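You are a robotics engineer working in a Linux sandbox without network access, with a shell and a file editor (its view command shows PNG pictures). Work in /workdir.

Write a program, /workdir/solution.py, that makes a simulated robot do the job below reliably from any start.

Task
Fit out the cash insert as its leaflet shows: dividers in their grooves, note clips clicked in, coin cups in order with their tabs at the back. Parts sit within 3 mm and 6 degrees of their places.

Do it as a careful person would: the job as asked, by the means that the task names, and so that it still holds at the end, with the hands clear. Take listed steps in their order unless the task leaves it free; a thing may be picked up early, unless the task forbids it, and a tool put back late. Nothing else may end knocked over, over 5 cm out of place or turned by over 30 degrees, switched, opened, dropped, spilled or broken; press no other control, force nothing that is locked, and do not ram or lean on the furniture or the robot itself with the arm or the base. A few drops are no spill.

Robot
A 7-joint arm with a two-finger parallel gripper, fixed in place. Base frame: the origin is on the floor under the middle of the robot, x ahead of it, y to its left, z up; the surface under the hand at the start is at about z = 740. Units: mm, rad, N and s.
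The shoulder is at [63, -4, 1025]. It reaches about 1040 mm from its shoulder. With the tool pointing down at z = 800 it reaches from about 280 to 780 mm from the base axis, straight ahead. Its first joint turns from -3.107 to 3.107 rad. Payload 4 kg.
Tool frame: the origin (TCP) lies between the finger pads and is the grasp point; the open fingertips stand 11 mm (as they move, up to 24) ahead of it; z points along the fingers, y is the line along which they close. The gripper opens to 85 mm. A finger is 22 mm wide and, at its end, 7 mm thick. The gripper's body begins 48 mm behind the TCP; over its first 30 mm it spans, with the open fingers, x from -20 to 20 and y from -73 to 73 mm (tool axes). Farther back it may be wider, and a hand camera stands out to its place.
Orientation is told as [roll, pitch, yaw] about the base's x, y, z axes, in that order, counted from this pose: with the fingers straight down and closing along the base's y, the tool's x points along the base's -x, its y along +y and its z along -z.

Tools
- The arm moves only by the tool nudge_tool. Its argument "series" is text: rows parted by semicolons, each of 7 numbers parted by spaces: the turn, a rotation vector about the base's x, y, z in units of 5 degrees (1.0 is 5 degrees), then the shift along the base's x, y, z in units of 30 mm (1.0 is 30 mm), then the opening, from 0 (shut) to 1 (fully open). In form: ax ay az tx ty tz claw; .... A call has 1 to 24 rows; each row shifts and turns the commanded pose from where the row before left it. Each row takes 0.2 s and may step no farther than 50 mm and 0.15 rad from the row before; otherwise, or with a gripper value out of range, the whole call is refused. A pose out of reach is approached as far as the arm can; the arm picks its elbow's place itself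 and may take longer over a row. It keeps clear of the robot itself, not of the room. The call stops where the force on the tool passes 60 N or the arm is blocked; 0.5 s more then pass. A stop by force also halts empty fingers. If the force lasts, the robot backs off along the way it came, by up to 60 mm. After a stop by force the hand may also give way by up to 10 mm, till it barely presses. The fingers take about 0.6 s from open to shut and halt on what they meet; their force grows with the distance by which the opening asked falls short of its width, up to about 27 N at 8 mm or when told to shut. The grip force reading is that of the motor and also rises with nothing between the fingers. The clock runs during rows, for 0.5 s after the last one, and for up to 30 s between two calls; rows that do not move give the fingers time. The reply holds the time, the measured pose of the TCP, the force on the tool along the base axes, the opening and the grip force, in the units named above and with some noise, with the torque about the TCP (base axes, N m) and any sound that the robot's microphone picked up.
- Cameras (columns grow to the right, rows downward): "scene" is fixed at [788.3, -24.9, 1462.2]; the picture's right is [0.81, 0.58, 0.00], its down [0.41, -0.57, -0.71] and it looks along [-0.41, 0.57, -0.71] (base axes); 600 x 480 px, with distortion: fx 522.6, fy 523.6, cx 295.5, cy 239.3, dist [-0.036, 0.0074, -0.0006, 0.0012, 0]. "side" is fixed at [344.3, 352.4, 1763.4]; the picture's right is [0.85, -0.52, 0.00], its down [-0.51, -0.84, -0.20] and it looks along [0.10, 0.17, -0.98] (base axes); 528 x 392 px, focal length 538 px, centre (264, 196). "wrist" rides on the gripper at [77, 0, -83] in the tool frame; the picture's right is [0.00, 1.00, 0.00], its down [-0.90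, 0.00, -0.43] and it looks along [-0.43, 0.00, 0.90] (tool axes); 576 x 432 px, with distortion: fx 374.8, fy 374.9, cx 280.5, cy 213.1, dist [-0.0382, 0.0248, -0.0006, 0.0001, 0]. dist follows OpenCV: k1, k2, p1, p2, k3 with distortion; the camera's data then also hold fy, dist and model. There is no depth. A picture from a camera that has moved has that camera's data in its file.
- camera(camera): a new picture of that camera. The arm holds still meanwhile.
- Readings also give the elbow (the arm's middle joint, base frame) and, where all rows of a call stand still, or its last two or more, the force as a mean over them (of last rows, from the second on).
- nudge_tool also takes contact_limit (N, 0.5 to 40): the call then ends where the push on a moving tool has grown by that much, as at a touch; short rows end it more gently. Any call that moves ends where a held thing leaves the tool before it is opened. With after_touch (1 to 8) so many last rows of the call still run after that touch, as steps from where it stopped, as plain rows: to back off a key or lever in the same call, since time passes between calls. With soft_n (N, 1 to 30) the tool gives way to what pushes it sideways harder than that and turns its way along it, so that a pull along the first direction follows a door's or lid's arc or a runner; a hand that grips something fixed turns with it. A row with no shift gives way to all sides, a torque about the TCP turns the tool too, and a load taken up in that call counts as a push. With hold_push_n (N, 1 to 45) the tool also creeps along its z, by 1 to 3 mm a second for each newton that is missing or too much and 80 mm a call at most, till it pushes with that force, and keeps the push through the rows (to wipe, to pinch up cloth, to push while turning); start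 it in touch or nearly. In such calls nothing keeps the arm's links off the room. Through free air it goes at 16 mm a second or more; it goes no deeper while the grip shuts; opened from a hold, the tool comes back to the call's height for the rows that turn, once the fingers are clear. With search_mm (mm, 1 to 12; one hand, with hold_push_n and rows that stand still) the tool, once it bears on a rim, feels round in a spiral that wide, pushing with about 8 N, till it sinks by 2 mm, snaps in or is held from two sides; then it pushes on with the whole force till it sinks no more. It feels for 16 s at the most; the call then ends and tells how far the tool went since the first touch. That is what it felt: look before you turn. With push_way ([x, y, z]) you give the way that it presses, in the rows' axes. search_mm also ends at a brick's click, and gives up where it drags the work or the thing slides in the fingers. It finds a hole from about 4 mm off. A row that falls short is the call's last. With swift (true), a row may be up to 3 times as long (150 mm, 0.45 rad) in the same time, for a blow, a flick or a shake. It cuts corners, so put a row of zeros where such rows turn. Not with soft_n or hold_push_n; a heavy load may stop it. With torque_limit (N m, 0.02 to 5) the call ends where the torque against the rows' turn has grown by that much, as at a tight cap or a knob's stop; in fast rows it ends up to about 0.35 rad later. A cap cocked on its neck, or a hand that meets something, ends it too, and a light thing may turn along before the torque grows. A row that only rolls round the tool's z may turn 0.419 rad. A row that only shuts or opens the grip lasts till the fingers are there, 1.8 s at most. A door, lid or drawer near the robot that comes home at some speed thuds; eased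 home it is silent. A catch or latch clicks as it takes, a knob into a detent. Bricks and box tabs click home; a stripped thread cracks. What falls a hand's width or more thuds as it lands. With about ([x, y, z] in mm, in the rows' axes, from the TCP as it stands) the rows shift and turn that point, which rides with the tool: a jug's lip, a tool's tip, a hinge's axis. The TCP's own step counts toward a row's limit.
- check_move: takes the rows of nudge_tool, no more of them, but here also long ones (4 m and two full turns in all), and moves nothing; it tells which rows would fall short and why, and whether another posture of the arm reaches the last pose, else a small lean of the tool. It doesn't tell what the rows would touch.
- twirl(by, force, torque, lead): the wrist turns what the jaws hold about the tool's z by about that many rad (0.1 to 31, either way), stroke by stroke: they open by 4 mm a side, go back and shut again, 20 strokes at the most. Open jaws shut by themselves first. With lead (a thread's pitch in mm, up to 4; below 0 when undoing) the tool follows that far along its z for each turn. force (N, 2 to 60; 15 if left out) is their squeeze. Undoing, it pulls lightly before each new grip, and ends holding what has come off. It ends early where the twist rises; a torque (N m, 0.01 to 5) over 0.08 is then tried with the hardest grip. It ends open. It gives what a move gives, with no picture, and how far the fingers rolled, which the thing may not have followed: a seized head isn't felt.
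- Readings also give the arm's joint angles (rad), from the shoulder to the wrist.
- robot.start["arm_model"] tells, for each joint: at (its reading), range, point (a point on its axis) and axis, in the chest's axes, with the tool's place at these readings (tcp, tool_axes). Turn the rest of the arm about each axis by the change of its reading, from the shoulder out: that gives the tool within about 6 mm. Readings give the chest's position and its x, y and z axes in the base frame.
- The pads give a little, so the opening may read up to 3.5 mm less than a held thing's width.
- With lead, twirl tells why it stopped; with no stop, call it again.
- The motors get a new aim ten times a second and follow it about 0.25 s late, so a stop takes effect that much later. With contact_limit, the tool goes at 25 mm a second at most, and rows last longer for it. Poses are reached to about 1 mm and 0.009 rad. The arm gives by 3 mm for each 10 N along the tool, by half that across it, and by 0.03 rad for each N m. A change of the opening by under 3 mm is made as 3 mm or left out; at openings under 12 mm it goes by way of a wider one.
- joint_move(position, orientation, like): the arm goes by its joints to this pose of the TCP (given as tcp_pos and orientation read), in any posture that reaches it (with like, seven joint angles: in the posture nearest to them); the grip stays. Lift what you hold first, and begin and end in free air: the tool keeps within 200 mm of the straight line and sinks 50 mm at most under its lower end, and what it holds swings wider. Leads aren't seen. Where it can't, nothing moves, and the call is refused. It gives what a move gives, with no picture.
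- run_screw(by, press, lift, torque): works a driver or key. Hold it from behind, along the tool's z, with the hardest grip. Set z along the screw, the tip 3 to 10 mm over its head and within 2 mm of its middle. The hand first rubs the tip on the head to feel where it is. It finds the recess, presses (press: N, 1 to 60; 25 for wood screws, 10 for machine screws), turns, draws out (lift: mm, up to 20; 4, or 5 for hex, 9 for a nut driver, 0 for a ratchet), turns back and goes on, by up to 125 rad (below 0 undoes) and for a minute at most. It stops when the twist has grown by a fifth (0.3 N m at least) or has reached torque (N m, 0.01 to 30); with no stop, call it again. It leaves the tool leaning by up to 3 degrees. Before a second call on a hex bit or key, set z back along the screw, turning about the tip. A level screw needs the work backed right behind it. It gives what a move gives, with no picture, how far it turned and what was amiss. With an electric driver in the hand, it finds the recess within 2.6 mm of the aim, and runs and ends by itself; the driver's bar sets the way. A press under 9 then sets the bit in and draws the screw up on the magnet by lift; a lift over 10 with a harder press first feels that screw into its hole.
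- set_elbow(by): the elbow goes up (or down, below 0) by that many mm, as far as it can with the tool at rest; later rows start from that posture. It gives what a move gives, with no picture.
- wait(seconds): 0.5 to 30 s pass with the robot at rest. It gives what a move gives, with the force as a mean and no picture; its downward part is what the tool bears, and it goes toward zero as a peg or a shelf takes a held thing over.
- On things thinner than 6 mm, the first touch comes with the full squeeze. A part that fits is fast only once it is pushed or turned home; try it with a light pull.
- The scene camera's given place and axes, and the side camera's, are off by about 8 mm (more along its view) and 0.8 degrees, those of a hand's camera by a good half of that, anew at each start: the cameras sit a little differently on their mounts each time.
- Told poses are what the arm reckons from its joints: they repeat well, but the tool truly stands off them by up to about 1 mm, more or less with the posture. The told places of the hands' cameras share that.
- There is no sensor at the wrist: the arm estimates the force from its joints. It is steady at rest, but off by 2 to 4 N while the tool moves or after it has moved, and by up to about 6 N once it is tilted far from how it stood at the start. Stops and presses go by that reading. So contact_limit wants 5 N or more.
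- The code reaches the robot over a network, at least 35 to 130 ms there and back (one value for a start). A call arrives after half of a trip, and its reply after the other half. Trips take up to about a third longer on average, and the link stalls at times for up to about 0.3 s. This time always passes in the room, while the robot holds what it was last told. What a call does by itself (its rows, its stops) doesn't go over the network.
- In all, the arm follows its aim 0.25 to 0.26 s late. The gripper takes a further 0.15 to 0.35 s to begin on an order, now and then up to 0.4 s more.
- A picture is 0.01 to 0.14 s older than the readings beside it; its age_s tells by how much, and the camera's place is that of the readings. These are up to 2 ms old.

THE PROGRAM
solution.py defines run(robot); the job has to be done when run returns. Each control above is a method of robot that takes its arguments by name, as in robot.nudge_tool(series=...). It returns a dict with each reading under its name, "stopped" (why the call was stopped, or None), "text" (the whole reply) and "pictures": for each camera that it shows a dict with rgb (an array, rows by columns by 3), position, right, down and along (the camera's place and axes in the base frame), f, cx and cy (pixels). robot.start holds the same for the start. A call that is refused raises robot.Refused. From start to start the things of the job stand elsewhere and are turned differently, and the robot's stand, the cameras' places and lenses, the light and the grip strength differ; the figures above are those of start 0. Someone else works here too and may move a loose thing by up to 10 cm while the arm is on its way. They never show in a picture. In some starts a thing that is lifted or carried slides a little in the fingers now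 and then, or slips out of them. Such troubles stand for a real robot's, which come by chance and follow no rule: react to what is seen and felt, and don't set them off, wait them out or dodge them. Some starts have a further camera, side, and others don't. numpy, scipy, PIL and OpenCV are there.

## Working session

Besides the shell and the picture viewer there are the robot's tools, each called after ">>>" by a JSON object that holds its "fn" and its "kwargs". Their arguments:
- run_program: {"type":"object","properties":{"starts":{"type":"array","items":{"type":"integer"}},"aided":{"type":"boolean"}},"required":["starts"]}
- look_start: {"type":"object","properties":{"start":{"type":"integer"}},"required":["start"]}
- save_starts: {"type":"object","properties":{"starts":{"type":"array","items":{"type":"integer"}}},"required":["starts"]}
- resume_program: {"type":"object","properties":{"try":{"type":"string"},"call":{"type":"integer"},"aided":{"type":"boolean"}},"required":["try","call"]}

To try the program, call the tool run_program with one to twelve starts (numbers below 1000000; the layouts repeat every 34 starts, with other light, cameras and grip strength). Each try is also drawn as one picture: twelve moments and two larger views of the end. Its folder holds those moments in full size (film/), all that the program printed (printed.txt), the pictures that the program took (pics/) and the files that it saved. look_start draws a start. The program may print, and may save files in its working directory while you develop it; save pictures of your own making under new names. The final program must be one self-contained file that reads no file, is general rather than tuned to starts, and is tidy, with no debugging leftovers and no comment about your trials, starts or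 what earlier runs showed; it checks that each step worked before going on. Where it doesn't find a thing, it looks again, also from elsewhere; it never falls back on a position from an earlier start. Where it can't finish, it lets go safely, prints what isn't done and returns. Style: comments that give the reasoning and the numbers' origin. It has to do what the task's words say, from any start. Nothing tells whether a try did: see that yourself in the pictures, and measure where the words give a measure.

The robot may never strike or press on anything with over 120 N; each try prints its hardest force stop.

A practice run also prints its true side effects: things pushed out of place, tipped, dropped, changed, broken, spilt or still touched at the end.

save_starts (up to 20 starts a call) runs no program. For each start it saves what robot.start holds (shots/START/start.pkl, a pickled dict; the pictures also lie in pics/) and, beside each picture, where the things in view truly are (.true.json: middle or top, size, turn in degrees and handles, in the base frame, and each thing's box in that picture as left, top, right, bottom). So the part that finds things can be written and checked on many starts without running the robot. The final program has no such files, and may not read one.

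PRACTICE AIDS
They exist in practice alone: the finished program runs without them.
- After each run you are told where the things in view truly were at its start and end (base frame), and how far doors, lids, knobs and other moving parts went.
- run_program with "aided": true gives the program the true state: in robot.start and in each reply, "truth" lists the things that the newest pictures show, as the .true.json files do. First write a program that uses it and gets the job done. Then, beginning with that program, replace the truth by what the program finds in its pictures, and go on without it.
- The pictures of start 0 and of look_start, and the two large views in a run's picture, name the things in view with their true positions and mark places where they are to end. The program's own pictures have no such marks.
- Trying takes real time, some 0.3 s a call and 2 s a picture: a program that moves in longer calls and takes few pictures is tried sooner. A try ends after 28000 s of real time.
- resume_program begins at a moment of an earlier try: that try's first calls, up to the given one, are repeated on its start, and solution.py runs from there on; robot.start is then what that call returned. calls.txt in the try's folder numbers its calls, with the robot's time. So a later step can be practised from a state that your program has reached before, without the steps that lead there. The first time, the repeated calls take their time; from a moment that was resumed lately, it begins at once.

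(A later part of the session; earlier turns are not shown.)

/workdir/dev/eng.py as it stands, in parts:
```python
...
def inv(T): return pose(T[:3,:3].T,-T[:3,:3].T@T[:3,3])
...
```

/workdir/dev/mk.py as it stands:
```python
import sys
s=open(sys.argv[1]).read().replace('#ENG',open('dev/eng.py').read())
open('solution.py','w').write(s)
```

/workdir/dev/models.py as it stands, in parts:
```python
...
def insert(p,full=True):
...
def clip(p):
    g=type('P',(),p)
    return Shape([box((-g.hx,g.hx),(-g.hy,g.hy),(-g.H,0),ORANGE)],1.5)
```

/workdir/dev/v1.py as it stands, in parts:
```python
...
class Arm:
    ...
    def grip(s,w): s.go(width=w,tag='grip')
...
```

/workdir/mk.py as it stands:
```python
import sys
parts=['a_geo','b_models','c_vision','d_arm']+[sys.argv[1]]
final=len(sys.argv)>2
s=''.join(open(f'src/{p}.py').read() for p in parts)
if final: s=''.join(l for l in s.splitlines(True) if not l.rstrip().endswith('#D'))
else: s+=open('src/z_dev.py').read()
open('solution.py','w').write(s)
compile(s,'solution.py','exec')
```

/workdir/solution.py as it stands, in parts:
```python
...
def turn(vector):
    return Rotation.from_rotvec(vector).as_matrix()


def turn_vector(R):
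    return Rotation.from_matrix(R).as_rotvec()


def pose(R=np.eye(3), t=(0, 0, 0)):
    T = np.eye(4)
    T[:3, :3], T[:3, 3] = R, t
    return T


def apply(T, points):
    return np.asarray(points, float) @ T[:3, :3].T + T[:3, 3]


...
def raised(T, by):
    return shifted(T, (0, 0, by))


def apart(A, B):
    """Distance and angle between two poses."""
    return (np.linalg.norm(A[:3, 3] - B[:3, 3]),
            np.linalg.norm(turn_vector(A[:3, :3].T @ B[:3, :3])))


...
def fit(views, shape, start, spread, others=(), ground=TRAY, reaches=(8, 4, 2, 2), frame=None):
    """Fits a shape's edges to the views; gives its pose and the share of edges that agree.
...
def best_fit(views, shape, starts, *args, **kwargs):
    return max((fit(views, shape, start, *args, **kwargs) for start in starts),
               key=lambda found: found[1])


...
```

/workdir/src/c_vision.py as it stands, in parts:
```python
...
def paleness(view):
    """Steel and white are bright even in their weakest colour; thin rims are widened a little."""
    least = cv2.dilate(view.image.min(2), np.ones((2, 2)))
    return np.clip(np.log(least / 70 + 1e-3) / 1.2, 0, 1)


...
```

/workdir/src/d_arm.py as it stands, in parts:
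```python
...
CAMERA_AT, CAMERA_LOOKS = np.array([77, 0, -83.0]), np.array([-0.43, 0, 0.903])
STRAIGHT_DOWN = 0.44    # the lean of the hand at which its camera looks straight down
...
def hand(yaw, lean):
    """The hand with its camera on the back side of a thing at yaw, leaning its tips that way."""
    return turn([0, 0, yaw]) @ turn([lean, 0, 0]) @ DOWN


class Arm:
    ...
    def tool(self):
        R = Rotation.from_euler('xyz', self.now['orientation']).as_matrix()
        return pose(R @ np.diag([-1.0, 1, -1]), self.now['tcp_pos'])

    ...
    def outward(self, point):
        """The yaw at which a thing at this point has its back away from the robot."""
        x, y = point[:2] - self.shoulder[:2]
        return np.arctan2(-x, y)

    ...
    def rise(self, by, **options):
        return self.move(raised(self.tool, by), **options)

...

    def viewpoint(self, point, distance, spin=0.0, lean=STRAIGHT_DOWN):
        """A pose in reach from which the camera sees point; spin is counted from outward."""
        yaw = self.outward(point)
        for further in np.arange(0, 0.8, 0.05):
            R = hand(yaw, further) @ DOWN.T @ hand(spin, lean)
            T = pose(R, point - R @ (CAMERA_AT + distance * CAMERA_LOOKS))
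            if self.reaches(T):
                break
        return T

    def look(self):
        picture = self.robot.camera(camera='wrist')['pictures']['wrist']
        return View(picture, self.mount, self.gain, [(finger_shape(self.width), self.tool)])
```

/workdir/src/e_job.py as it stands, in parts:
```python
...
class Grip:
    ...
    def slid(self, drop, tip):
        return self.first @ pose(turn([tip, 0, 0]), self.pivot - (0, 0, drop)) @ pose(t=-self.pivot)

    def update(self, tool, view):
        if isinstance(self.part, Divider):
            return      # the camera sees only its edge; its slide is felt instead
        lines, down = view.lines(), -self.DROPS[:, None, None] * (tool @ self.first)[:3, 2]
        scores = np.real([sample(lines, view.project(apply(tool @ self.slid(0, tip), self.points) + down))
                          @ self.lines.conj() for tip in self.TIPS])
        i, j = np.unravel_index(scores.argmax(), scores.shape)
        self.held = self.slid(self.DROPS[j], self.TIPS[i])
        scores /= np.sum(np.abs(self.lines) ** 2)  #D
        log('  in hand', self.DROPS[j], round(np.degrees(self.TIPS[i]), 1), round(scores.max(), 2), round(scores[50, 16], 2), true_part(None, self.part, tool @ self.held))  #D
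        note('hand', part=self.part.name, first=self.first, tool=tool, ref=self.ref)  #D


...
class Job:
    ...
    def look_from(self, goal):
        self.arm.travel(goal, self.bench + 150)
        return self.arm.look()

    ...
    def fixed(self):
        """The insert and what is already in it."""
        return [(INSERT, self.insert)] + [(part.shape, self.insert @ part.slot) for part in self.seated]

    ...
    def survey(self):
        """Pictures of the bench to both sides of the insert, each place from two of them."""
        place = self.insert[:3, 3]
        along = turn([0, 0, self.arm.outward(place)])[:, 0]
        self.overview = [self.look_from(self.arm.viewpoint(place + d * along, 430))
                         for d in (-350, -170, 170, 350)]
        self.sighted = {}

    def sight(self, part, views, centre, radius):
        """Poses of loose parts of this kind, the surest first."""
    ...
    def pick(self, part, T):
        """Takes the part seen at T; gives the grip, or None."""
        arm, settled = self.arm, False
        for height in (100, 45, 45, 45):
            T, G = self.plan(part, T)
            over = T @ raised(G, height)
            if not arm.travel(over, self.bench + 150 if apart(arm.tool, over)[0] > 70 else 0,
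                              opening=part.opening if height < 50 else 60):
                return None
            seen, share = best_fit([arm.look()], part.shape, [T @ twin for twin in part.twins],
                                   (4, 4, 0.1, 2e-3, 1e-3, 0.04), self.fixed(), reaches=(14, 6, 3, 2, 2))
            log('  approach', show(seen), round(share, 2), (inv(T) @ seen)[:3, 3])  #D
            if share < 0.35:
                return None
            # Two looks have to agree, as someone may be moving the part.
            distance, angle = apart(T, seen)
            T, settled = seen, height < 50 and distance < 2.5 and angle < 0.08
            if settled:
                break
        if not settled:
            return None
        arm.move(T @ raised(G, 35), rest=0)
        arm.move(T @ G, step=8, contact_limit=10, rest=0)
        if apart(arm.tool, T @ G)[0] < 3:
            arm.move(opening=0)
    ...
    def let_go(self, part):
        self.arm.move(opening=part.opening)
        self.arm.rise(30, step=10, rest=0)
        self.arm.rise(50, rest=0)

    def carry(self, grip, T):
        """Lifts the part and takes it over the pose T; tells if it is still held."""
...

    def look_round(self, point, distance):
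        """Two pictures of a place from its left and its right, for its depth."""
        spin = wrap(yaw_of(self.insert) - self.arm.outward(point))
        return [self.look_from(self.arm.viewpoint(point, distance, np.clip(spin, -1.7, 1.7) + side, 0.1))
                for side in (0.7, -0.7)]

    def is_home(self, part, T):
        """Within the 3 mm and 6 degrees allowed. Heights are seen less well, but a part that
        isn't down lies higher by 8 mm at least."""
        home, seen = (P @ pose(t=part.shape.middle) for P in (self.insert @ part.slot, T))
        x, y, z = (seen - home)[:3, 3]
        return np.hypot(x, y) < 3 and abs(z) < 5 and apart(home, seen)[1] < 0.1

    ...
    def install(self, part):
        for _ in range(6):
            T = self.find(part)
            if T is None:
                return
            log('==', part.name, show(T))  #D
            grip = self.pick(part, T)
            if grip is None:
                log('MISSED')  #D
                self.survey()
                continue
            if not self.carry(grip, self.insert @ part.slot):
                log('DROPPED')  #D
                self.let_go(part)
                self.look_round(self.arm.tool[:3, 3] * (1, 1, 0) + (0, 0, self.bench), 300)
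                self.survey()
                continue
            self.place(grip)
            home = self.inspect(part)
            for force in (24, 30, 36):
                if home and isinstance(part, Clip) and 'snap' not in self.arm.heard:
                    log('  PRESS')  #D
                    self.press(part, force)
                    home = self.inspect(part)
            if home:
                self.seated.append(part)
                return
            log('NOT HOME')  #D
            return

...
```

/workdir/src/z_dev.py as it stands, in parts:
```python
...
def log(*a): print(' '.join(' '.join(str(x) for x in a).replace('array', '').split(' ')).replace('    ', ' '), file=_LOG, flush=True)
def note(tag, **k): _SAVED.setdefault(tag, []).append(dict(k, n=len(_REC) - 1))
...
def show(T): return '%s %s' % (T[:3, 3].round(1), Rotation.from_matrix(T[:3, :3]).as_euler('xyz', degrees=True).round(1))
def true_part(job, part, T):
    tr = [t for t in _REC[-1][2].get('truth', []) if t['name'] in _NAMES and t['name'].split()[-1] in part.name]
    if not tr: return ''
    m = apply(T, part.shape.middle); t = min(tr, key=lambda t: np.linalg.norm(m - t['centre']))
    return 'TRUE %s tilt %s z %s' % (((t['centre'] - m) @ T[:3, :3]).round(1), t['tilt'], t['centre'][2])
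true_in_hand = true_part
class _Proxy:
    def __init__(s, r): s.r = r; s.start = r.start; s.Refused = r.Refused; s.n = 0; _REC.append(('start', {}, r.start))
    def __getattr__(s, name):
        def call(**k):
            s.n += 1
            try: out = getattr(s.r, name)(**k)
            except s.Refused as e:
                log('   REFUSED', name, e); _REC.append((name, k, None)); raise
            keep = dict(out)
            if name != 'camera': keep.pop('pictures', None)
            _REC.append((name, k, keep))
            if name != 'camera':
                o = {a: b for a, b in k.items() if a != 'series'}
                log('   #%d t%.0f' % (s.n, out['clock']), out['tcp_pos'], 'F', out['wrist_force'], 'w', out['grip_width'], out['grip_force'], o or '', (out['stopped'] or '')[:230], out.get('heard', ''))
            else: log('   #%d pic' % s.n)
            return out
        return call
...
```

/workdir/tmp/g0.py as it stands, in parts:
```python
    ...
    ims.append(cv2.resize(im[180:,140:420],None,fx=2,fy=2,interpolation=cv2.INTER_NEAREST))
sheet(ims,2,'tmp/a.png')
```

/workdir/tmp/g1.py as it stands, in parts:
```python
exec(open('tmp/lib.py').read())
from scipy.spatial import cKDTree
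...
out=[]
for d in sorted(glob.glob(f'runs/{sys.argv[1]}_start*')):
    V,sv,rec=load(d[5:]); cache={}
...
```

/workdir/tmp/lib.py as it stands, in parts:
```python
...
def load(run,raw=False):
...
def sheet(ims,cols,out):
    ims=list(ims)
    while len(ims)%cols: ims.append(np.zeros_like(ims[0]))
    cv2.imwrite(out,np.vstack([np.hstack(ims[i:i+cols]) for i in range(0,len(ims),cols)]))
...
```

```bash
cd /workdir && python3 - <<'E'
s=open('src/d_arm.py').read()
a=s.index("    def viewpoint("); b=s.index("    def look(self)")
s=s[:a]+'''    def viewpoint(self, point, distance, spin=0.0, lean=STRAIGHT_DOWN, roll=0.0):
        """A pose in reach from which the camera sees point; spin is counted from outward."""
        for further in np.arange(0, 0.8, 0.05):
            R = turn([0, 0, self.outward(point)]) @ turn([0, roll, 0]) @ turn([further, 0, 0]) @ hand(spin, lean)
            T = pose(R, point - R @ (CAMERA_AT + distance * CAMERA_LOOKS))
            if self.reaches(T):
                break
        return T

'''+s[b:]
open('src/d_arm.py','w').write(s)
s=open('src/e_job.py').read()
s=s.replace('''        i, j = np.unravel_index(scores.argmax(), scores.shape)
        self.held = self.slid(self.DROPS[j], self.TIPS[i])
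        scores /= np.sum(np.abs(self.lines) ** 2)  #D
''','''        # Shadows move too, so a slide has to fit clearly better than none.
        scores /= np.sum(np.abs(self.lines) ** 2)
        scores += 0.08 * np.exp(-(self.DROPS / 4) ** 2 - (self.TIPS[:, None] / 0.07) ** 2)
        i, j = np.unravel_index(scores.argmax(), scores.shape)
        self.held = self.slid(self.DROPS[j], self.TIPS[i])
''')
a=s.index("    def look_round("); b=s.index("    def is_home(")
s=s[:a]+'''    def look_round(self, point, distance):
        """Two pictures of a place, from its left and its right, for its depth.

        Both look at a slant, inward or, for far places, outward: so a cup's tab stands out.
        """
        lean = 0.1 if np.linalg.norm(point[:2] - self.arm.shoulder[:2]) < 640 else 0.75
        self.arm.opening = 85
        return [self.look_from(self.arm.viewpoint(point, distance, 0, lean, roll)) for roll in (0.3, -0.3)]

'''+s[b:]
s=s.replace('''            seen, share = best_fit([arm.look()], part.shape, [T @ twin for twin in part.twins],
                                   (4, 4, 0.1, 2e-3, 1e-3, 0.04), self.fixed(), reaches=(14, 6, 3, 2, 2))''','''            seen, share = fit([arm.look()], part.shape, T, (4, 4, 0.1, 2e-3, 1e-3, 0.04), self.fixed(),
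                              reaches=(14, 6, 3, 2, 2))''')
s=s.replace("for height in (100, 45, 45, 45):","for _ in range(3):")
s=s.replace("over = T @ raised(G, height)","over = T @ raised(G, 45)")
s=s.replace("opening=part.opening if height < 50 else 60):","opening=part.opening):")
s=s.replace("seen, height < 50 and distance < 2.5","seen, distance < 2.5")
s=s.replace('''            log('==', part.name, show(T))  #D
''','''            log('==', part.name, show(T))  #D
            place = apply(T, part.shape.middle)
            views = self.look_round(place, 260)
            note('locate', part=part.name, place=place, fixed=[p.name for p in self.seated], insert=self.insert)  #D
            T = min(self.sight(part, views, place, 150), key=lambda F: apart(F, T)[0], default=None)
            if T is None:
                log('NOT SEEN')  #D
                self.survey()
                continue
            log('  located', show(T), true_part(self, part, T))  #D
''')
s=s.replace('''            if not self.carry(grip, self.insert @ part.slot):''','''            if dev_drop(self, grip): return  #D
            if not self.carry(grip, self.insert @ part.slot):''')
open('src/e_job.py','w').write(s)
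z=open('src/z_dev.py').read()
z=z.replace("class _Proxy:",'''DROP = 0.0
_rng = None
def dev_drop(job, grip):
    global _rng
    if _rng is None: _rng = np.random.default_rng(int(abs(job.insert[0, 3] * 1000)))
    part, arm = grip.part, job.arm
    if _rng.random() >= DROP: return False
    start = apply(arm.tool @ grip.held, part.shape.middle)
    def truth(): return [t for t in _REC[-1][2]['truth'] if t['name'] in _NAMES and t['name'].split()[-1] in part.name]
    before = [t['centre'] for t in truth()]
    early = _rng.random() < 0.4
    if early:
        h = _rng.uniform(15, 45); arm.rise(h, step=8, rest=0); arm.rise(15, step=8, opening=part.width + 5); what = 'early %.0f' % h
    else:
        f = _rng.uniform(0.05, 1); T = job.insert @ part.slot
        over = raised(T, job.bench + 58 + 2 * part.held_depth - part.shape.low[2] - T[2, 3]) @ inv(grip.held)
        arm.rise(over[2, 3] - arm.tool[2, 3], step=20); A = arm.tool.copy()
        def at(f): return pose(turn(f * turn_vector(over[:3, :3] @ A[:3, :3].T)) @ A[:3, :3], A[:3, 3] + f * (over - A)[:3, 3])
        n = int(apart(A, over)[0] / 35) + 1; k = int(f * n)
        d = np.r_[turn_vector(over[:3, :3] @ A[:3, :3].T) / np.radians(5), (over - A)[:3, 3] / 30] / n
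        rows = [np.r_[d, 0 if i < k - 1 else (part.width + 6) / 85] for i in range(min(n, k + 3))] + [np.r_[np.zeros(6), (part.width + 6) / 85]] * 2
        arm.now = job.robot.nudge_tool(series='; '.join(' '.join('%.4f' % v for v in r) for r in rows)); what = 'carry %.2f' % f
    job.let_go(part); job.look_from(arm.viewpoint(arm.tool[:3, 3] * (1, 1, 0) + (0, 0, job.bench), 400))
    tr = truth(); t = max(tr, key=lambda t: min(np.linalg.norm(np.subtract(t['centre'], c)) for c in before))
    if min(np.linalg.norm(np.subtract(t['centre'], c)) for c in before) < 2: t = min(tr, key=lambda t: np.linalg.norm(t['centre'] - start))
    log('FELL', part.name, what, 'in insert', apply(inv(job.insert), t['centre']).round(0), 'tilt', t['tilt'], 'moved', (t['centre'] - start).round(0))
    job.look_round(np.r_[t['centre'][:2], job.bench + 20], 260)
    note('fell', part=part.name, truth=t, fixed=[p.name for p in job.seated], insert=job.insert, what=what)
    job.look_from(arm.viewpoint(np.r_[t['centre'][:2], job.bench + 20], 260, 0.9, 0.2))
    return True
class _Proxy:''')
open('src/z_dev.py','w').write(z)
m=open('mk.py').read()
m=m.replace("final=len(sys.argv)>2","final='final' in sys.argv").replace("open('solution.py','w')","for a in sys.argv[2:]:\n    if '=' in a: s+='\\n'+a+'\\n'\nopen('solution.py','w')")
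open('mk.py','w').write(m)
E
python3 mk.py e_job DROP=0.6 && tail -3 solution.py
```

```text
        if type(robot).__name__ != 'Replay': pickle.dump((_REC, _SAVED), open('log.pkl', 'wb'))

DROP=0.6
```

>>> {"fn": "run_program", "kwargs": {"starts": [1,3,4,16,22,8], "aided": true}}

```text
start 1: the program ran to its end; ended at 467 s after 322 calls; force stops 0; side effects: none; picture: runs/015_start1/film.png
truly, at the start (base frame, mm): spare cash insert middle [305.0, 511.0, 760.0], turned -42.0 degrees; note divider middle [562.0, 449.0, 769.0], turned -47.0 degrees; note divider middle [595.0, 414.0, 769.0], turned -47.0 degrees; note divider middle [628.0, 379.0, 769.0], turned -47.0 degrees; coin cup middle [48.0, 679.0, 769.0], turned -40.0 degrees; coin cup middle [178.0, 836.0, 769.0], turned -40.0 degrees; coin cup middle [176.0, 708.0, 769.0], turned -40.0 degrees; coin cup middle [110.0, 628.0, 769.0], turned -40.0 degrees; coin cup middle [115.0, 759.0, 769.0], turned -40.0 degrees; note clip middle [448.0, 359.0, 770.0], turned -47.0 degrees; note clip middle [475.0, 330.0, 770.0], turned -47.0 degrees; note clip middle [502.0, 301.0, 770.0], turned -47.0 degrees; note clip middle [529.0, 271.0, 770.0], turned -47.0 degrees; narrow parts tray middle [536.0, 360.0, 759.0], turned -47.0 degrees
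truly, at the end (base frame, mm): spare cash insert middle [305.0, 511.0, 760.0], turned -42.0 degrees; note divider middle [563.0, 448.0, 769.0], turned -47.0 degrees; note divider middle [602.0, 419.0, 769.0], turned -47.0 degrees; note divider middle [401.0, 479.0, 765.0], turned -137.0 degrees; coin cup middle [139.0, 571.0, 773.0], turned -41.0 degrees; coin cup middle [186.0, 814.0, 769.0], turned -41.0 degrees; coin cup middle [251.0, 450.0, 771.0], turned -42.0 degrees; coin cup middle [290.0, 416.0, 771.0], turned -43.0 degrees; coin cup middle [138.0, 737.0, 769.0], turned -44.0 degrees; note clip middle [427.0, 394.0, 755.0], turned -45.0 degrees; note clip middle [475.0, 330.0, 770.0], turned -47.0 degrees; note clip middle [331.0, 591.0, 774.0], turned -42.0 degrees; note clip middle [282.0, 635.0, 774.0], turned -42.0 degrees; narrow parts tray middle [145.0, 734.0, 746.0], turned -40.0 degrees; cash insert leaflet middle [589.0, 746.0, 873.0], turned -40.0 degrees; narrow parts tray middle [537.0, 359.0, 759.0], turned -47.0 degrees
Not in place: divider 1, divider 2, divider 3, note clip 3, note clip 4, white coin cup, yellow coin cup, red coin cup

start 3: the program ran to its end; ended at 552 s after 413 calls; force stops 0; side effects: none; picture: runs/015_start3/film.png
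truly, at the start (base frame, mm): spare cash insert middle [390.0, 538.0, 760.0], turned -46.0 degrees; note divider middle [554.0, 402.0, 769.0], turned -37.0 degrees; note divider middle [593.0, 374.0, 769.0], turned -37.0 degrees; note divider middle [631.0, 345.0, 769.0], turned -37.0 degrees; coin cup middle [78.0, 677.0, 769.0], turned -45.0 degrees; coin cup middle [223.0, 821.0, 769.0], turned -45.0 degrees; coin cup middle [208.0, 693.0, 769.0], turned -45.0 degrees; coin cup middle [135.0, 620.0, 769.0], turned -45.0 degrees; coin cup middle [152.0, 750.0, 769.0], turned -45.0 degrees; note clip middle [457.0, 293.0, 770.0], turned -37.0 degrees; note clip middle [489.0, 269.0, 770.0], turned -37.0 degrees; note clip middle [521.0, 245.0, 770.0], turned -37.0 degrees; note clip middle [553.0, 221.0, 770.0], turned -37.0 degrees; narrow parts tray middle [545.0, 310.0, 759.0], turned -37.0 degrees
truly, at the end (base frame, mm): spare cash insert middle [390.0, 538.0, 760.0], turned -46.0 degrees; note divider middle [553.0, 404.0, 769.0], turned -37.0 degrees; note divider middle [567.0, 377.0, 760.0], turned -37.0 degrees; note divider middle [593.0, 389.0, 761.0], turned 143.0 degrees; coin cup middle [82.0, 682.0, 769.0], turned -45.0 degrees; coin cup middle [295.0, 519.0, 771.0], turned -46.0 degrees; coin cup middle [332.0, 481.0, 771.0], turned -46.0 degrees; coin cup middle [277.0, 518.0, 801.0], turned -48.0 degrees; coin cup middle [154.0, 757.0, 769.0], turned -44.0 degrees; note clip middle [384.0, 298.0, 752.0], turned 95.0 degrees; note clip middle [458.0, 346.0, 756.0], turned -85.0 degrees; note clip middle [375.0, 663.0, 774.0], turned -46.0 degrees; note clip middle [546.0, 276.0, 777.0], turned -48.0 degrees; cash insert leaflet middle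 [574.0, 726.0, 873.0], turned -44.0 degrees; narrow parts tray middle [180.0, 722.0, 746.0], turned -45.0 degrees; narrow parts tray middle [545.0, 310.0, 759.0], turned -37.0 degrees
truly, parts that move: minus key slides from 0 (shut) to 3 (open) mm: -0 at the start, -0 to -0 on the way, -0 at the end
Not in place: divider 1, divider 2, divider 3, note clip 2, note clip 3, note clip 4, white coin cup, blue coin cup, red coin cup

start 4: the program ran to its end; ended at 538 s after 393 calls; force stops 0; side effects: none; picture: runs/015_start4/film.png
truly, at the start (base frame, mm): spare cash insert middle [415.0, 404.0, 760.0], turned -46.0 degrees; note divider middle [629.0, 333.0, 769.0], turned -39.0 degrees; note divider middle [667.0, 303.0, 769.0], turned -39.0 degrees; note divider middle [704.0, 273.0, 769.0], turned -39.0 degrees; coin cup middle [134.0, 562.0, 769.0], turned -49.0 degrees; coin cup middle [287.0, 696.0, 769.0], turned -49.0 degrees; coin cup middle [265.0, 570.0, 769.0], turned -49.0 degrees; coin cup middle [186.0, 502.0, 769.0], turned -49.0 degrees; coin cup middle [212.0, 631.0, 769.0], turned -49.0 degrees; note clip middle [529.0, 227.0, 770.0], turned -39.0 degrees; note clip middle [560.0, 202.0, 770.0], turned -39.0 degrees; note clip middle [591.0, 177.0, 770.0], turned -39.0 degrees; note clip middle [622.0, 152.0, 770.0], turned -39.0 degrees; narrow parts tray middle [238.0, 600.0, 746.0], turned -49.0 degrees
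truly, at the end (base frame, mm): spare cash insert middle [415.0, 404.0, 760.0], turned -46.0 degrees; note divider middle [484.0, 377.0, 771.0], turned -46.0 degrees; note divider middle [438.0, 426.0, 771.0], turned -46.0 degrees; note divider middle [585.0, 342.0, 752.0], turned 141.0 degrees; coin cup middle [282.0, 425.0, 771.0], turned -47.0 degrees; coin cup middle [319.0, 387.0, 771.0], turned -47.0 degrees; coin cup middle [357.0, 348.0, 771.0], turned -46.0 degrees; coin cup middle [394.0, 309.0, 771.0], turned -46.0 degrees; coin cup middle [364.0, 493.0, 788.0], turned -84.0 degrees; note clip middle [530.0, 226.0, 770.0], turned -39.0 degrees; note clip middle [494.0, 433.0, 774.0], turned -46.0 degrees; note clip middle [594.0, 174.0, 770.0], turned -36.0 degrees; note clip middle [535.0, 299.0, 759.0], turned -41.0 degrees; narrow parts tray middle [238.0, 600.0, 746.0], turned -49.0 degrees; cash insert leaflet middle [688.0, 635.0, 873.0], turned -46.0 degrees; narrow parts tray middle [618.0, 239.0, 759.0], turned -39.0 degrees
Not in place: divider 1, note clip 1, note clip 2, note clip 4, red coin cup

start 16: the program ran to its end; ended at 74 s after 49 calls; force stops 0; side effects: cash divider is still touched; picture: runs/015_start16/film.png
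truly, at the start (base frame, mm): spare cash insert middle [484.0, 402.0, 760.0], turned -144.0 degrees; note divider middle [672.0, 291.0, 769.0], turned -43.0 degrees; note divider middle [707.0, 258.0, 769.0], turned -43.0 degrees; note divider middle [742.0, 225.0, 769.0], turned -43.0 degrees; coin cup middle [190.0, 541.0, 769.0], turned -46.0 degrees; coin cup middle [337.0, 682.0, 769.0], turned -46.0 degrees; coin cup middle [321.0, 555.0, 769.0], turned -46.0 degrees; coin cup middle [246.0, 483.0, 769.0], turned -46.0 degrees; coin cup middle [265.0, 613.0, 769.0], turned -46.0 degrees; note clip middle [564.0, 192.0, 770.0], turned -43.0 degrees; note clip middle [594.0, 165.0, 770.0], turned -43.0 degrees; note clip middle [623.0, 138.0, 770.0], turned -43.0 degrees; note clip middle [652.0, 110.0, 770.0], turned -43.0 degrees; narrow parts tray middle [653.0, 199.0, 759.0], turned -43.0 degrees
truly, at the end (base frame, mm): spare cash insert middle [484.0, 402.0, 760.0], turned -144.0 degrees; note divider middle [671.0, 291.0, 863.0], turned -43.0 degrees; note divider middle [706.0, 258.0, 769.0], turned -43.0 degrees; note divider middle [742.0, 226.0, 769.0], turned -43.0 degrees; coin cup middle [190.0, 541.0, 769.0], turned -46.0 degrees; coin cup middle [337.0, 682.0, 769.0], turned -46.0 degrees; coin cup middle [321.0, 555.0, 769.0], turned -46.0 degrees; coin cup middle [246.0, 483.0, 769.0], turned -46.0 degrees; coin cup middle [265.0, 613.0, 769.0], turned -46.0 degrees; note clip middle [564.0, 192.0, 770.0], turned -43.0 degrees; note clip middle [593.0, 165.0, 770.0], turned -43.0 degrees; note clip middle [623.0, 138.0, 770.0], turned -43.0 degrees; note clip middle [652.0, 111.0, 770.0], turned -43.0 degrees; narrow parts tray middle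 [652.0, 200.0, 759.0], turned -43.0 degrees; cash insert leaflet middle [718.0, 589.0, 873.0], turned -46.0 degrees
rop
    arm.now = job.robot.nudge_tool(series='; '.join(' '.join('%.4f' % v for v in r) for r in rows)); what = 'carry %.2f' % f
              ~~~~~~~~~~~~~~~~~~~~^^^^^^^^^^^^^^^^^^^^^^^^^^^^^^^^^^^^^^^^^^^^^^^^^^^^^^^^^^^^^^^^^
  File "solution.py", line 1140, in call
    try: out = getattr(s.r, name)(**k)
               ~~~~~~~~~~~~~~~~~~^^^^^
           ~~~~~~~~~~~~^^
Refused: row 1 steps farther than a row can; nothing moved

start 22: the program ran to its end; ended at 161 s after 110 calls; force stops 0; side effects: cash clip is still touched; picture: runs/015_start22/film.png
truly, at the start (base frame, mm): spare cash insert middle [414.0, 353.0, 760.0], turned 53.0 degrees; note divider middle [608.0, 235.0, 769.0], turned -41.0 degrees; note divider middle [644.0, 204.0, 769.0], turned -41.0 degrees; note divider middle [680.0, 172.0, 769.0], turned -41.0 degrees; coin cup middle [91.0, 441.0, 769.0], turned -44.0 degrees; coin cup middle [233.0, 587.0, 769.0], turned -44.0 degrees; coin cup middle [221.0, 460.0, 769.0], turned -44.0 degrees; coin cup middle [148.0, 385.0, 769.0], turned -44.0 degrees; coin cup middle [163.0, 516.0, 769.0], turned -44.0 degrees; note clip middle [504.0, 133.0, 770.0], turned -41.0 degrees; note clip middle [534.0, 107.0, 770.0], turned -41.0 degrees; note clip middle [564.0, 81.0, 770.0], turned -41.0 degrees; note clip middle [594.0, 54.0, 770.0], turned -41.0 degrees; narrow parts tray middle [592.0, 143.0, 759.0], turned -41.0 degrees; narrow parts tray middle [192.0, 488.0, 746.0], turned -44.0 degrees
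truly, at the end (base frame, mm): spare cash insert middle [414.0, 353.0, 760.0], turned 53.0 degrees; note divider middle [429.0, 425.0, 771.0], turned 53.0 degrees; note divider middle [348.0, 320.0, 771.0], turned 53.0 degrees; note divider middle [389.0, 373.0, 771.0], turned 53.0 degrees; coin cup middle [91.0, 441.0, 769.0], turned -44.0 degrees; coin cup middle [233.0, 587.0, 769.0], turned -44.0 degrees; coin cup middle [221.0, 460.0, 769.0], turned -44.0 degrees; coin cup middle [148.0, 385.0, 769.0], turned -44.0 degrees; coin cup middle [163.0, 516.0, 769.0], turned -44.0 degrees; note clip middle [503.0, 133.0, 831.0], turned -41.0 degrees; note clip middle [534.0, 107.0, 770.0], turned -41.0 degrees; note clip middle [564.0, 81.0, 770.0], turned -41.0 degrees; note clip middle [594.0, 55.0, 770.0], turned -41.0 degrees; narrow parts tray middle [591.0, 144.0, 759.0], turned -41.0 degrees; cash insert leaflet middle [660.0, 557.0, 873.0], turned -44.0 degrees
rop
    arm.now = job.robot.nudge_tool(series='; '.join(' '.join('%.4f' % v for v in r) for r in rows)); what = 'carry %.2f' % f
              ~~~~~~~~~~~~~~~~~~~~^^^^^^^^^^^^^^^^^^^^^^^^^^^^^^^^^^^^^^^^^^^^^^^^^^^^^^^^^^^^^^^^^
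  File "solution.py", line 1140, in call
    try: out = getattr(s.r, name)(**k)
               ~~~~~~~~~~~~~~~~~~^^^^^
           ~~~~~~~~~~~~^^
Refused: row 1 steps farther than a row can; nothing moved

start 8: the program ran to its end; ended at 414 s after 317 calls; force stops 0; side effects: none; picture: runs/015_start8/film.png
truly, at the start (base frame, mm): spare cash insert middle [364.0, 375.0, 760.0], turned -43.0 degrees; note divider middle [602.0, 303.0, 769.0], turned -40.0 degrees; note divider middle [639.0, 272.0, 769.0], turned -40.0 degrees; note divider middle [675.0, 241.0, 769.0], turned -40.0 degrees; coin cup middle [89.0, 543.0, 769.0], turned -47.0 degrees; coin cup middle [237.0, 683.0, 769.0], turned -47.0 degrees; coin cup middle [219.0, 556.0, 769.0], turned -47.0 degrees; coin cup middle [143.0, 485.0, 769.0], turned -47.0 degrees; coin cup middle [164.0, 614.0, 769.0], turned -47.0 degrees; note clip middle [499.0, 199.0, 770.0], turned -40.0 degrees; note clip middle [530.0, 173.0, 770.0], turned -40.0 degrees; note clip middle [561.0, 148.0, 770.0], turned -40.0 degrees; note clip middle [591.0, 122.0, 770.0], turned -40.0 degrees; narrow parts tray middle [587.0, 211.0, 759.0], turned -40.0 degrees; narrow parts tray middle [192.0, 585.0, 746.0], turned -47.0 degrees
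truly, at the end (base frame, mm): spare cash insert middle [364.0, 375.0, 760.0], turned -43.0 degrees; note divider middle [440.0, 353.0, 766.0], turned -153.0 degrees; note divider middle [338.0, 444.0, 771.0], turned -43.0 degrees; note divider middle [681.0, 243.0, 769.0], turned -40.0 degrees; coin cup middle [232.0, 388.0, 771.0], turned -43.0 degrees; coin cup middle [278.0, 525.0, 772.0], turned -47.0 degrees; coin cup middle [282.0, 350.0, 788.0], turned -28.0 degrees; coin cup middle [197.0, 445.0, 771.0], turned -47.0 degrees; coin cup middle [285.0, 422.0, 822.0], turned -56.0 degrees; note clip middle [500.0, 199.0, 770.0], turned -42.0 degrees; note clip middle [595.0, 259.0, 757.0], turned 94.0 degrees; note clip middle [466.0, 329.0, 764.0], turned -43.0 degrees; note clip middle [575.0, 137.0, 775.0], turned -44.0 degrees; narrow parts tray middle [192.0, 585.0, 746.0], turned -47.0 degrees; cash insert leaflet middle [570.0, 654.0, 873.0], turned -51.0 degrees; narrow parts tray middle [589.0, 209.0, 759.0], turned -40.0 degrees
truly, parts that move: minus key slides from 0 (shut) to 3 (open) mm: -0 at the start, -0 to -0 on the way, -0 at the end
Not in place: divider 2, divider 3, note clip 1, note clip 2, note clip 3, note clip 4, yellow coin cup, green coin cup, blue coin cup, red coin cup
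```

```bash
cd /workdir && grep -h FELL runs/015_start*/log.txt | sed -E 's/ +/ /g; s/FELL //; s/in insert//; s/(note|coin) //; s/\.( |\])/\1/g' | awk '{k=($1=="divider")?"a":($1=="clip")?"b":"c"; print k,$0}' | sort -s -k1,1 | cut -c3-; cat > tmp/f1.py <<'E'
exec(open('tmp/lib.py').read())
ims=[]
for d in sorted(glob.glob(f'runs/{sys.argv[1]}_start*')):
    V,sv,rec=load(d[5:])
    for h in sv.get('fell',[]):
        if sys.argv[2] in h['part'] and h['truth']['tilt']>4:
            v=V[h['n']]; im=(255*(np.clip(v.image,0,255)/255)**0.75).astype(np.uint8)[60:360,130:430,::-1].copy()
            cv2.putText(im,f"{d.split('start')[1]}#{h['n']} t{h['truth']['tilt']}",(3,15),0,0.5,(0,0,255),2); ims.append(im)
sheet(ims,5,'tmp/a.png')
E
python3 tmp/f1.py 015 ''
```

```text
divider 1 carry 0.54  [92 40 25] tilt 90 moved [-227 100 -4]
divider 2 early 36  [281 129 29] tilt 0 moved [6 6 0]
divider 3 carry 0.44  [234 125 29] tilt 0 moved [-0 -0 0]
divider 1 early 32  [-95 248 29] tilt 0 moved [-1 -1 1]
divider 1 early 27  [240 15 20] tilt 84 moved [-26 4 -9]
divider 2 carry 0.42  [248 40 21] tilt 95 moved [-40 43 -8]
divider 1 carry 0.36  [165 82 13] tilt 115 moved [-116 69 -16]
divider 2 early 28  [319 123 30] tilt 0 moved [ 4 3 -0]
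divider 3 carry 0.91  [71 37 25] tilt 91 moved [-163 52 -4]
clip 3 carry 0.18  [169 -6 15] tilt 55 moved [-21 35 -16]
clip 4 early 18  [247 -22 30] tilt 3 moved [-1 1 -1]
clip 2 early 39  [ 167 -172 12] tilt 90 moved [-74 5 -19]
clip 3 carry 0.07  [185 -86 16] tilt 60 moved [-32 77 -15]
clip 4 carry 0.14  [296 -72 37] tilt 53 moved [-8 54 6]
clip 1 early 38  [285 -32 30] tilt 3 moved [-2 1 -1]
clip 2 carry 0.49  [159 14 19] tilt 22 moved [-88 148 -12]
clip 4 early 32  [290 -30 31] tilt 3 moved [ 3 -3 -1]
clip 1 early 20  [219 -34 30] tilt 3 moved [-0 0 -1]
clip 2 carry 0.57  [105 37 24] tilt 23 moved [-96 183 -7]
clip 3 carry 0.14  [317 -27 36] tilt 10 moved [-17 17 4]
clip 4 carry 0.05  [247 75 18] tilt 16 moved [ 64 87 -14]
white cup carry 0.67  [-164 -66 33] tilt 24 moved [ 91 -109 4]
yellow cup carry 0.07  [-291 146 29] tilt 0 moved [ 7 -22 0]
red cup carry 0.08  [-276 56 30] tilt 0 moved [ 23 -22 0]
white cup early 22  [-319 -118 29] tilt 0 moved [4 4 0]
blue cup carry 0.61  [-65 -94 61] tilt 0 moved [ 143 -102 32]
red cup early 15  [-321 -15 29] tilt 0 moved [ 2 7 -0]
red cup carry 0.44  [-100 25 49] tilt 68 moved [ 153 -137 19]
yellow cup carry 0.40  [-166 50 32] tilt 21 moved [ -3 -87 3]
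green cup carry 0.80  [-43 -74 48] tilt 21 moved [ 63 -206 19]
blue cup carry 0.17  [-170 -64 31] tilt 19 moved [ 54 -39 2]
red cup carry 0.56  [-91 -20 82] tilt 10 moved [ 121 -192 53]
```

View /workdir/tmp/a.png

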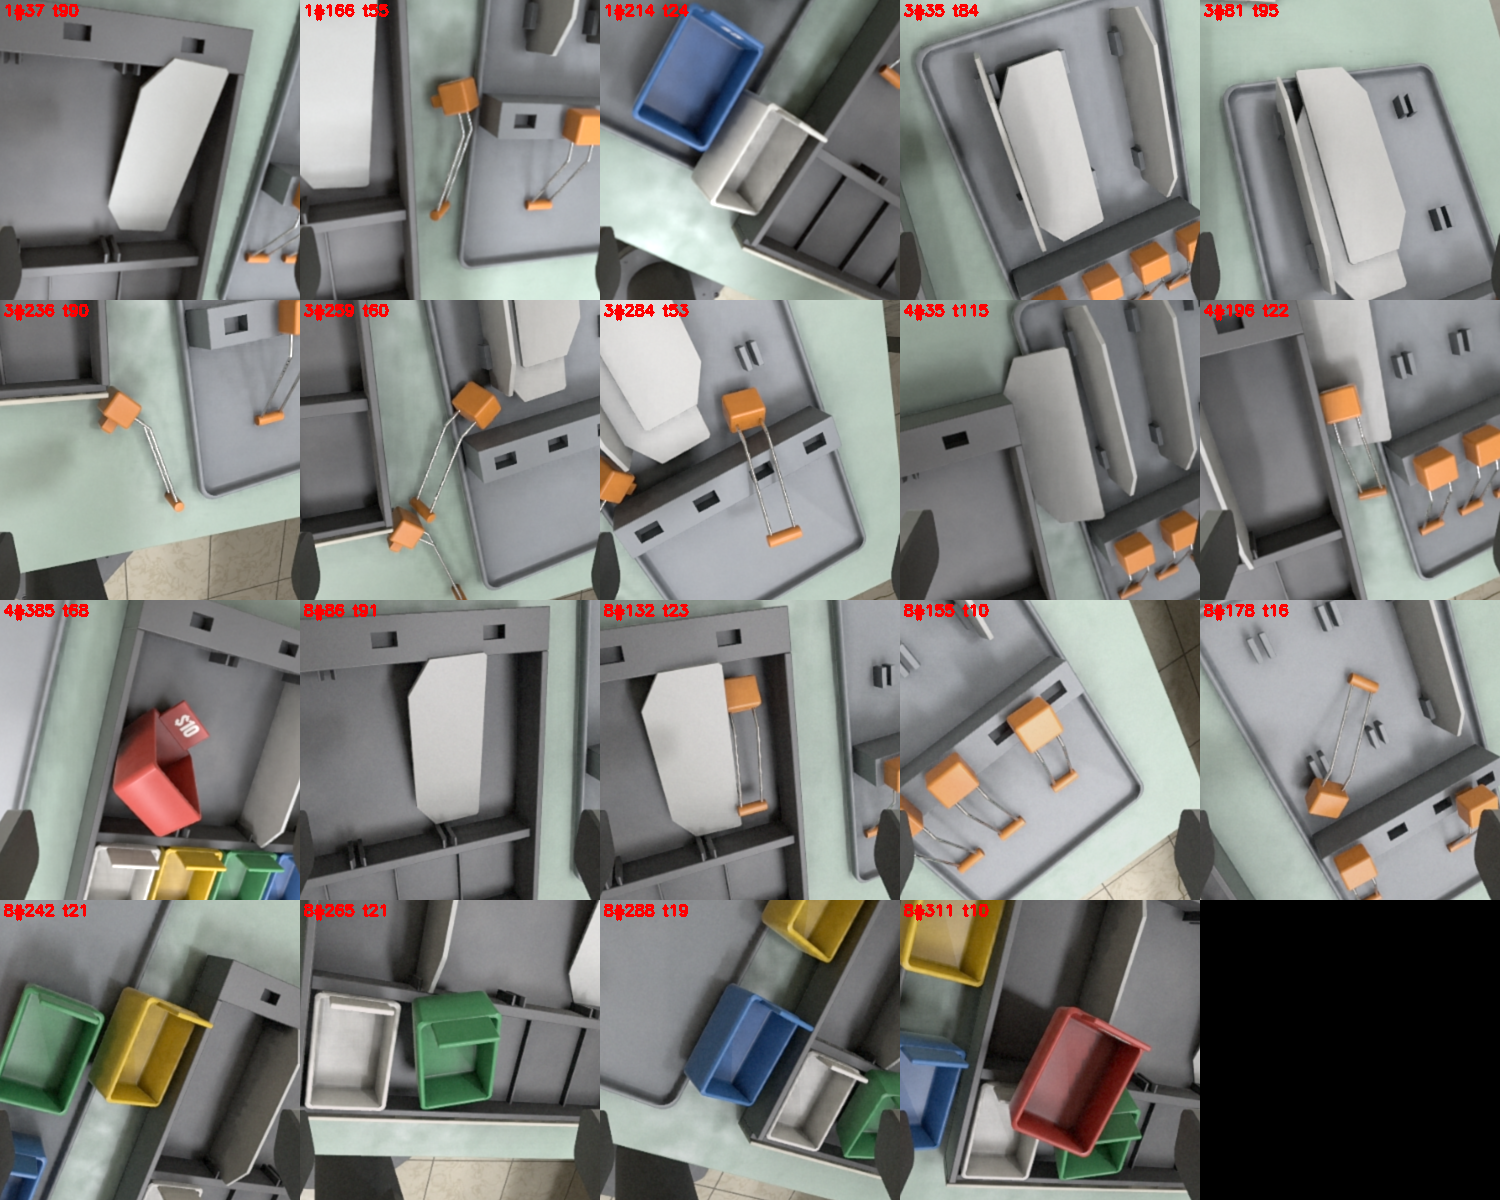

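```bash
cd /workdir && cat > tmp/p1.py <<'E'
exec(open('tmp/lib.py').read())
ims=[]
def pale2(view):
    r,g,b=np.log(cv2.GaussianBlur(view.image,(0,0),0.8)+10).transpose(2,0,1)
    green,warm=g-(r+b)/2,r-b
    return paleness(view)*np.clip((0.09-np.abs(green))/0.04,0,1)*np.clip((warm+0.04)/0.04,0,1)*np.clip((0.3-warm)/0.1,0,1),green,warm
for run,n in (('015_start1',214),('015_start3',35),('015_start4',35),('015_start8',265)):
    V,sv,rec=load(run); v=V[n]; p,g,w=pale2(v)
    f=lambda a:cv2.cvtColor(np.clip(a*255,0,255).astype(np.uint8),cv2.COLOR_GRAY2BGR)
    ims+=[x[40:360,110:460] for x in (np.clip(v.image,0,255).astype(np.uint8)[...,::-1],f(paleness(v)),f(0.5+w/0.3),f(p))]
sheet(ims,4,'tmp/a.png')
E
python3 tmp/p1.py
```

```text
(no output)
```

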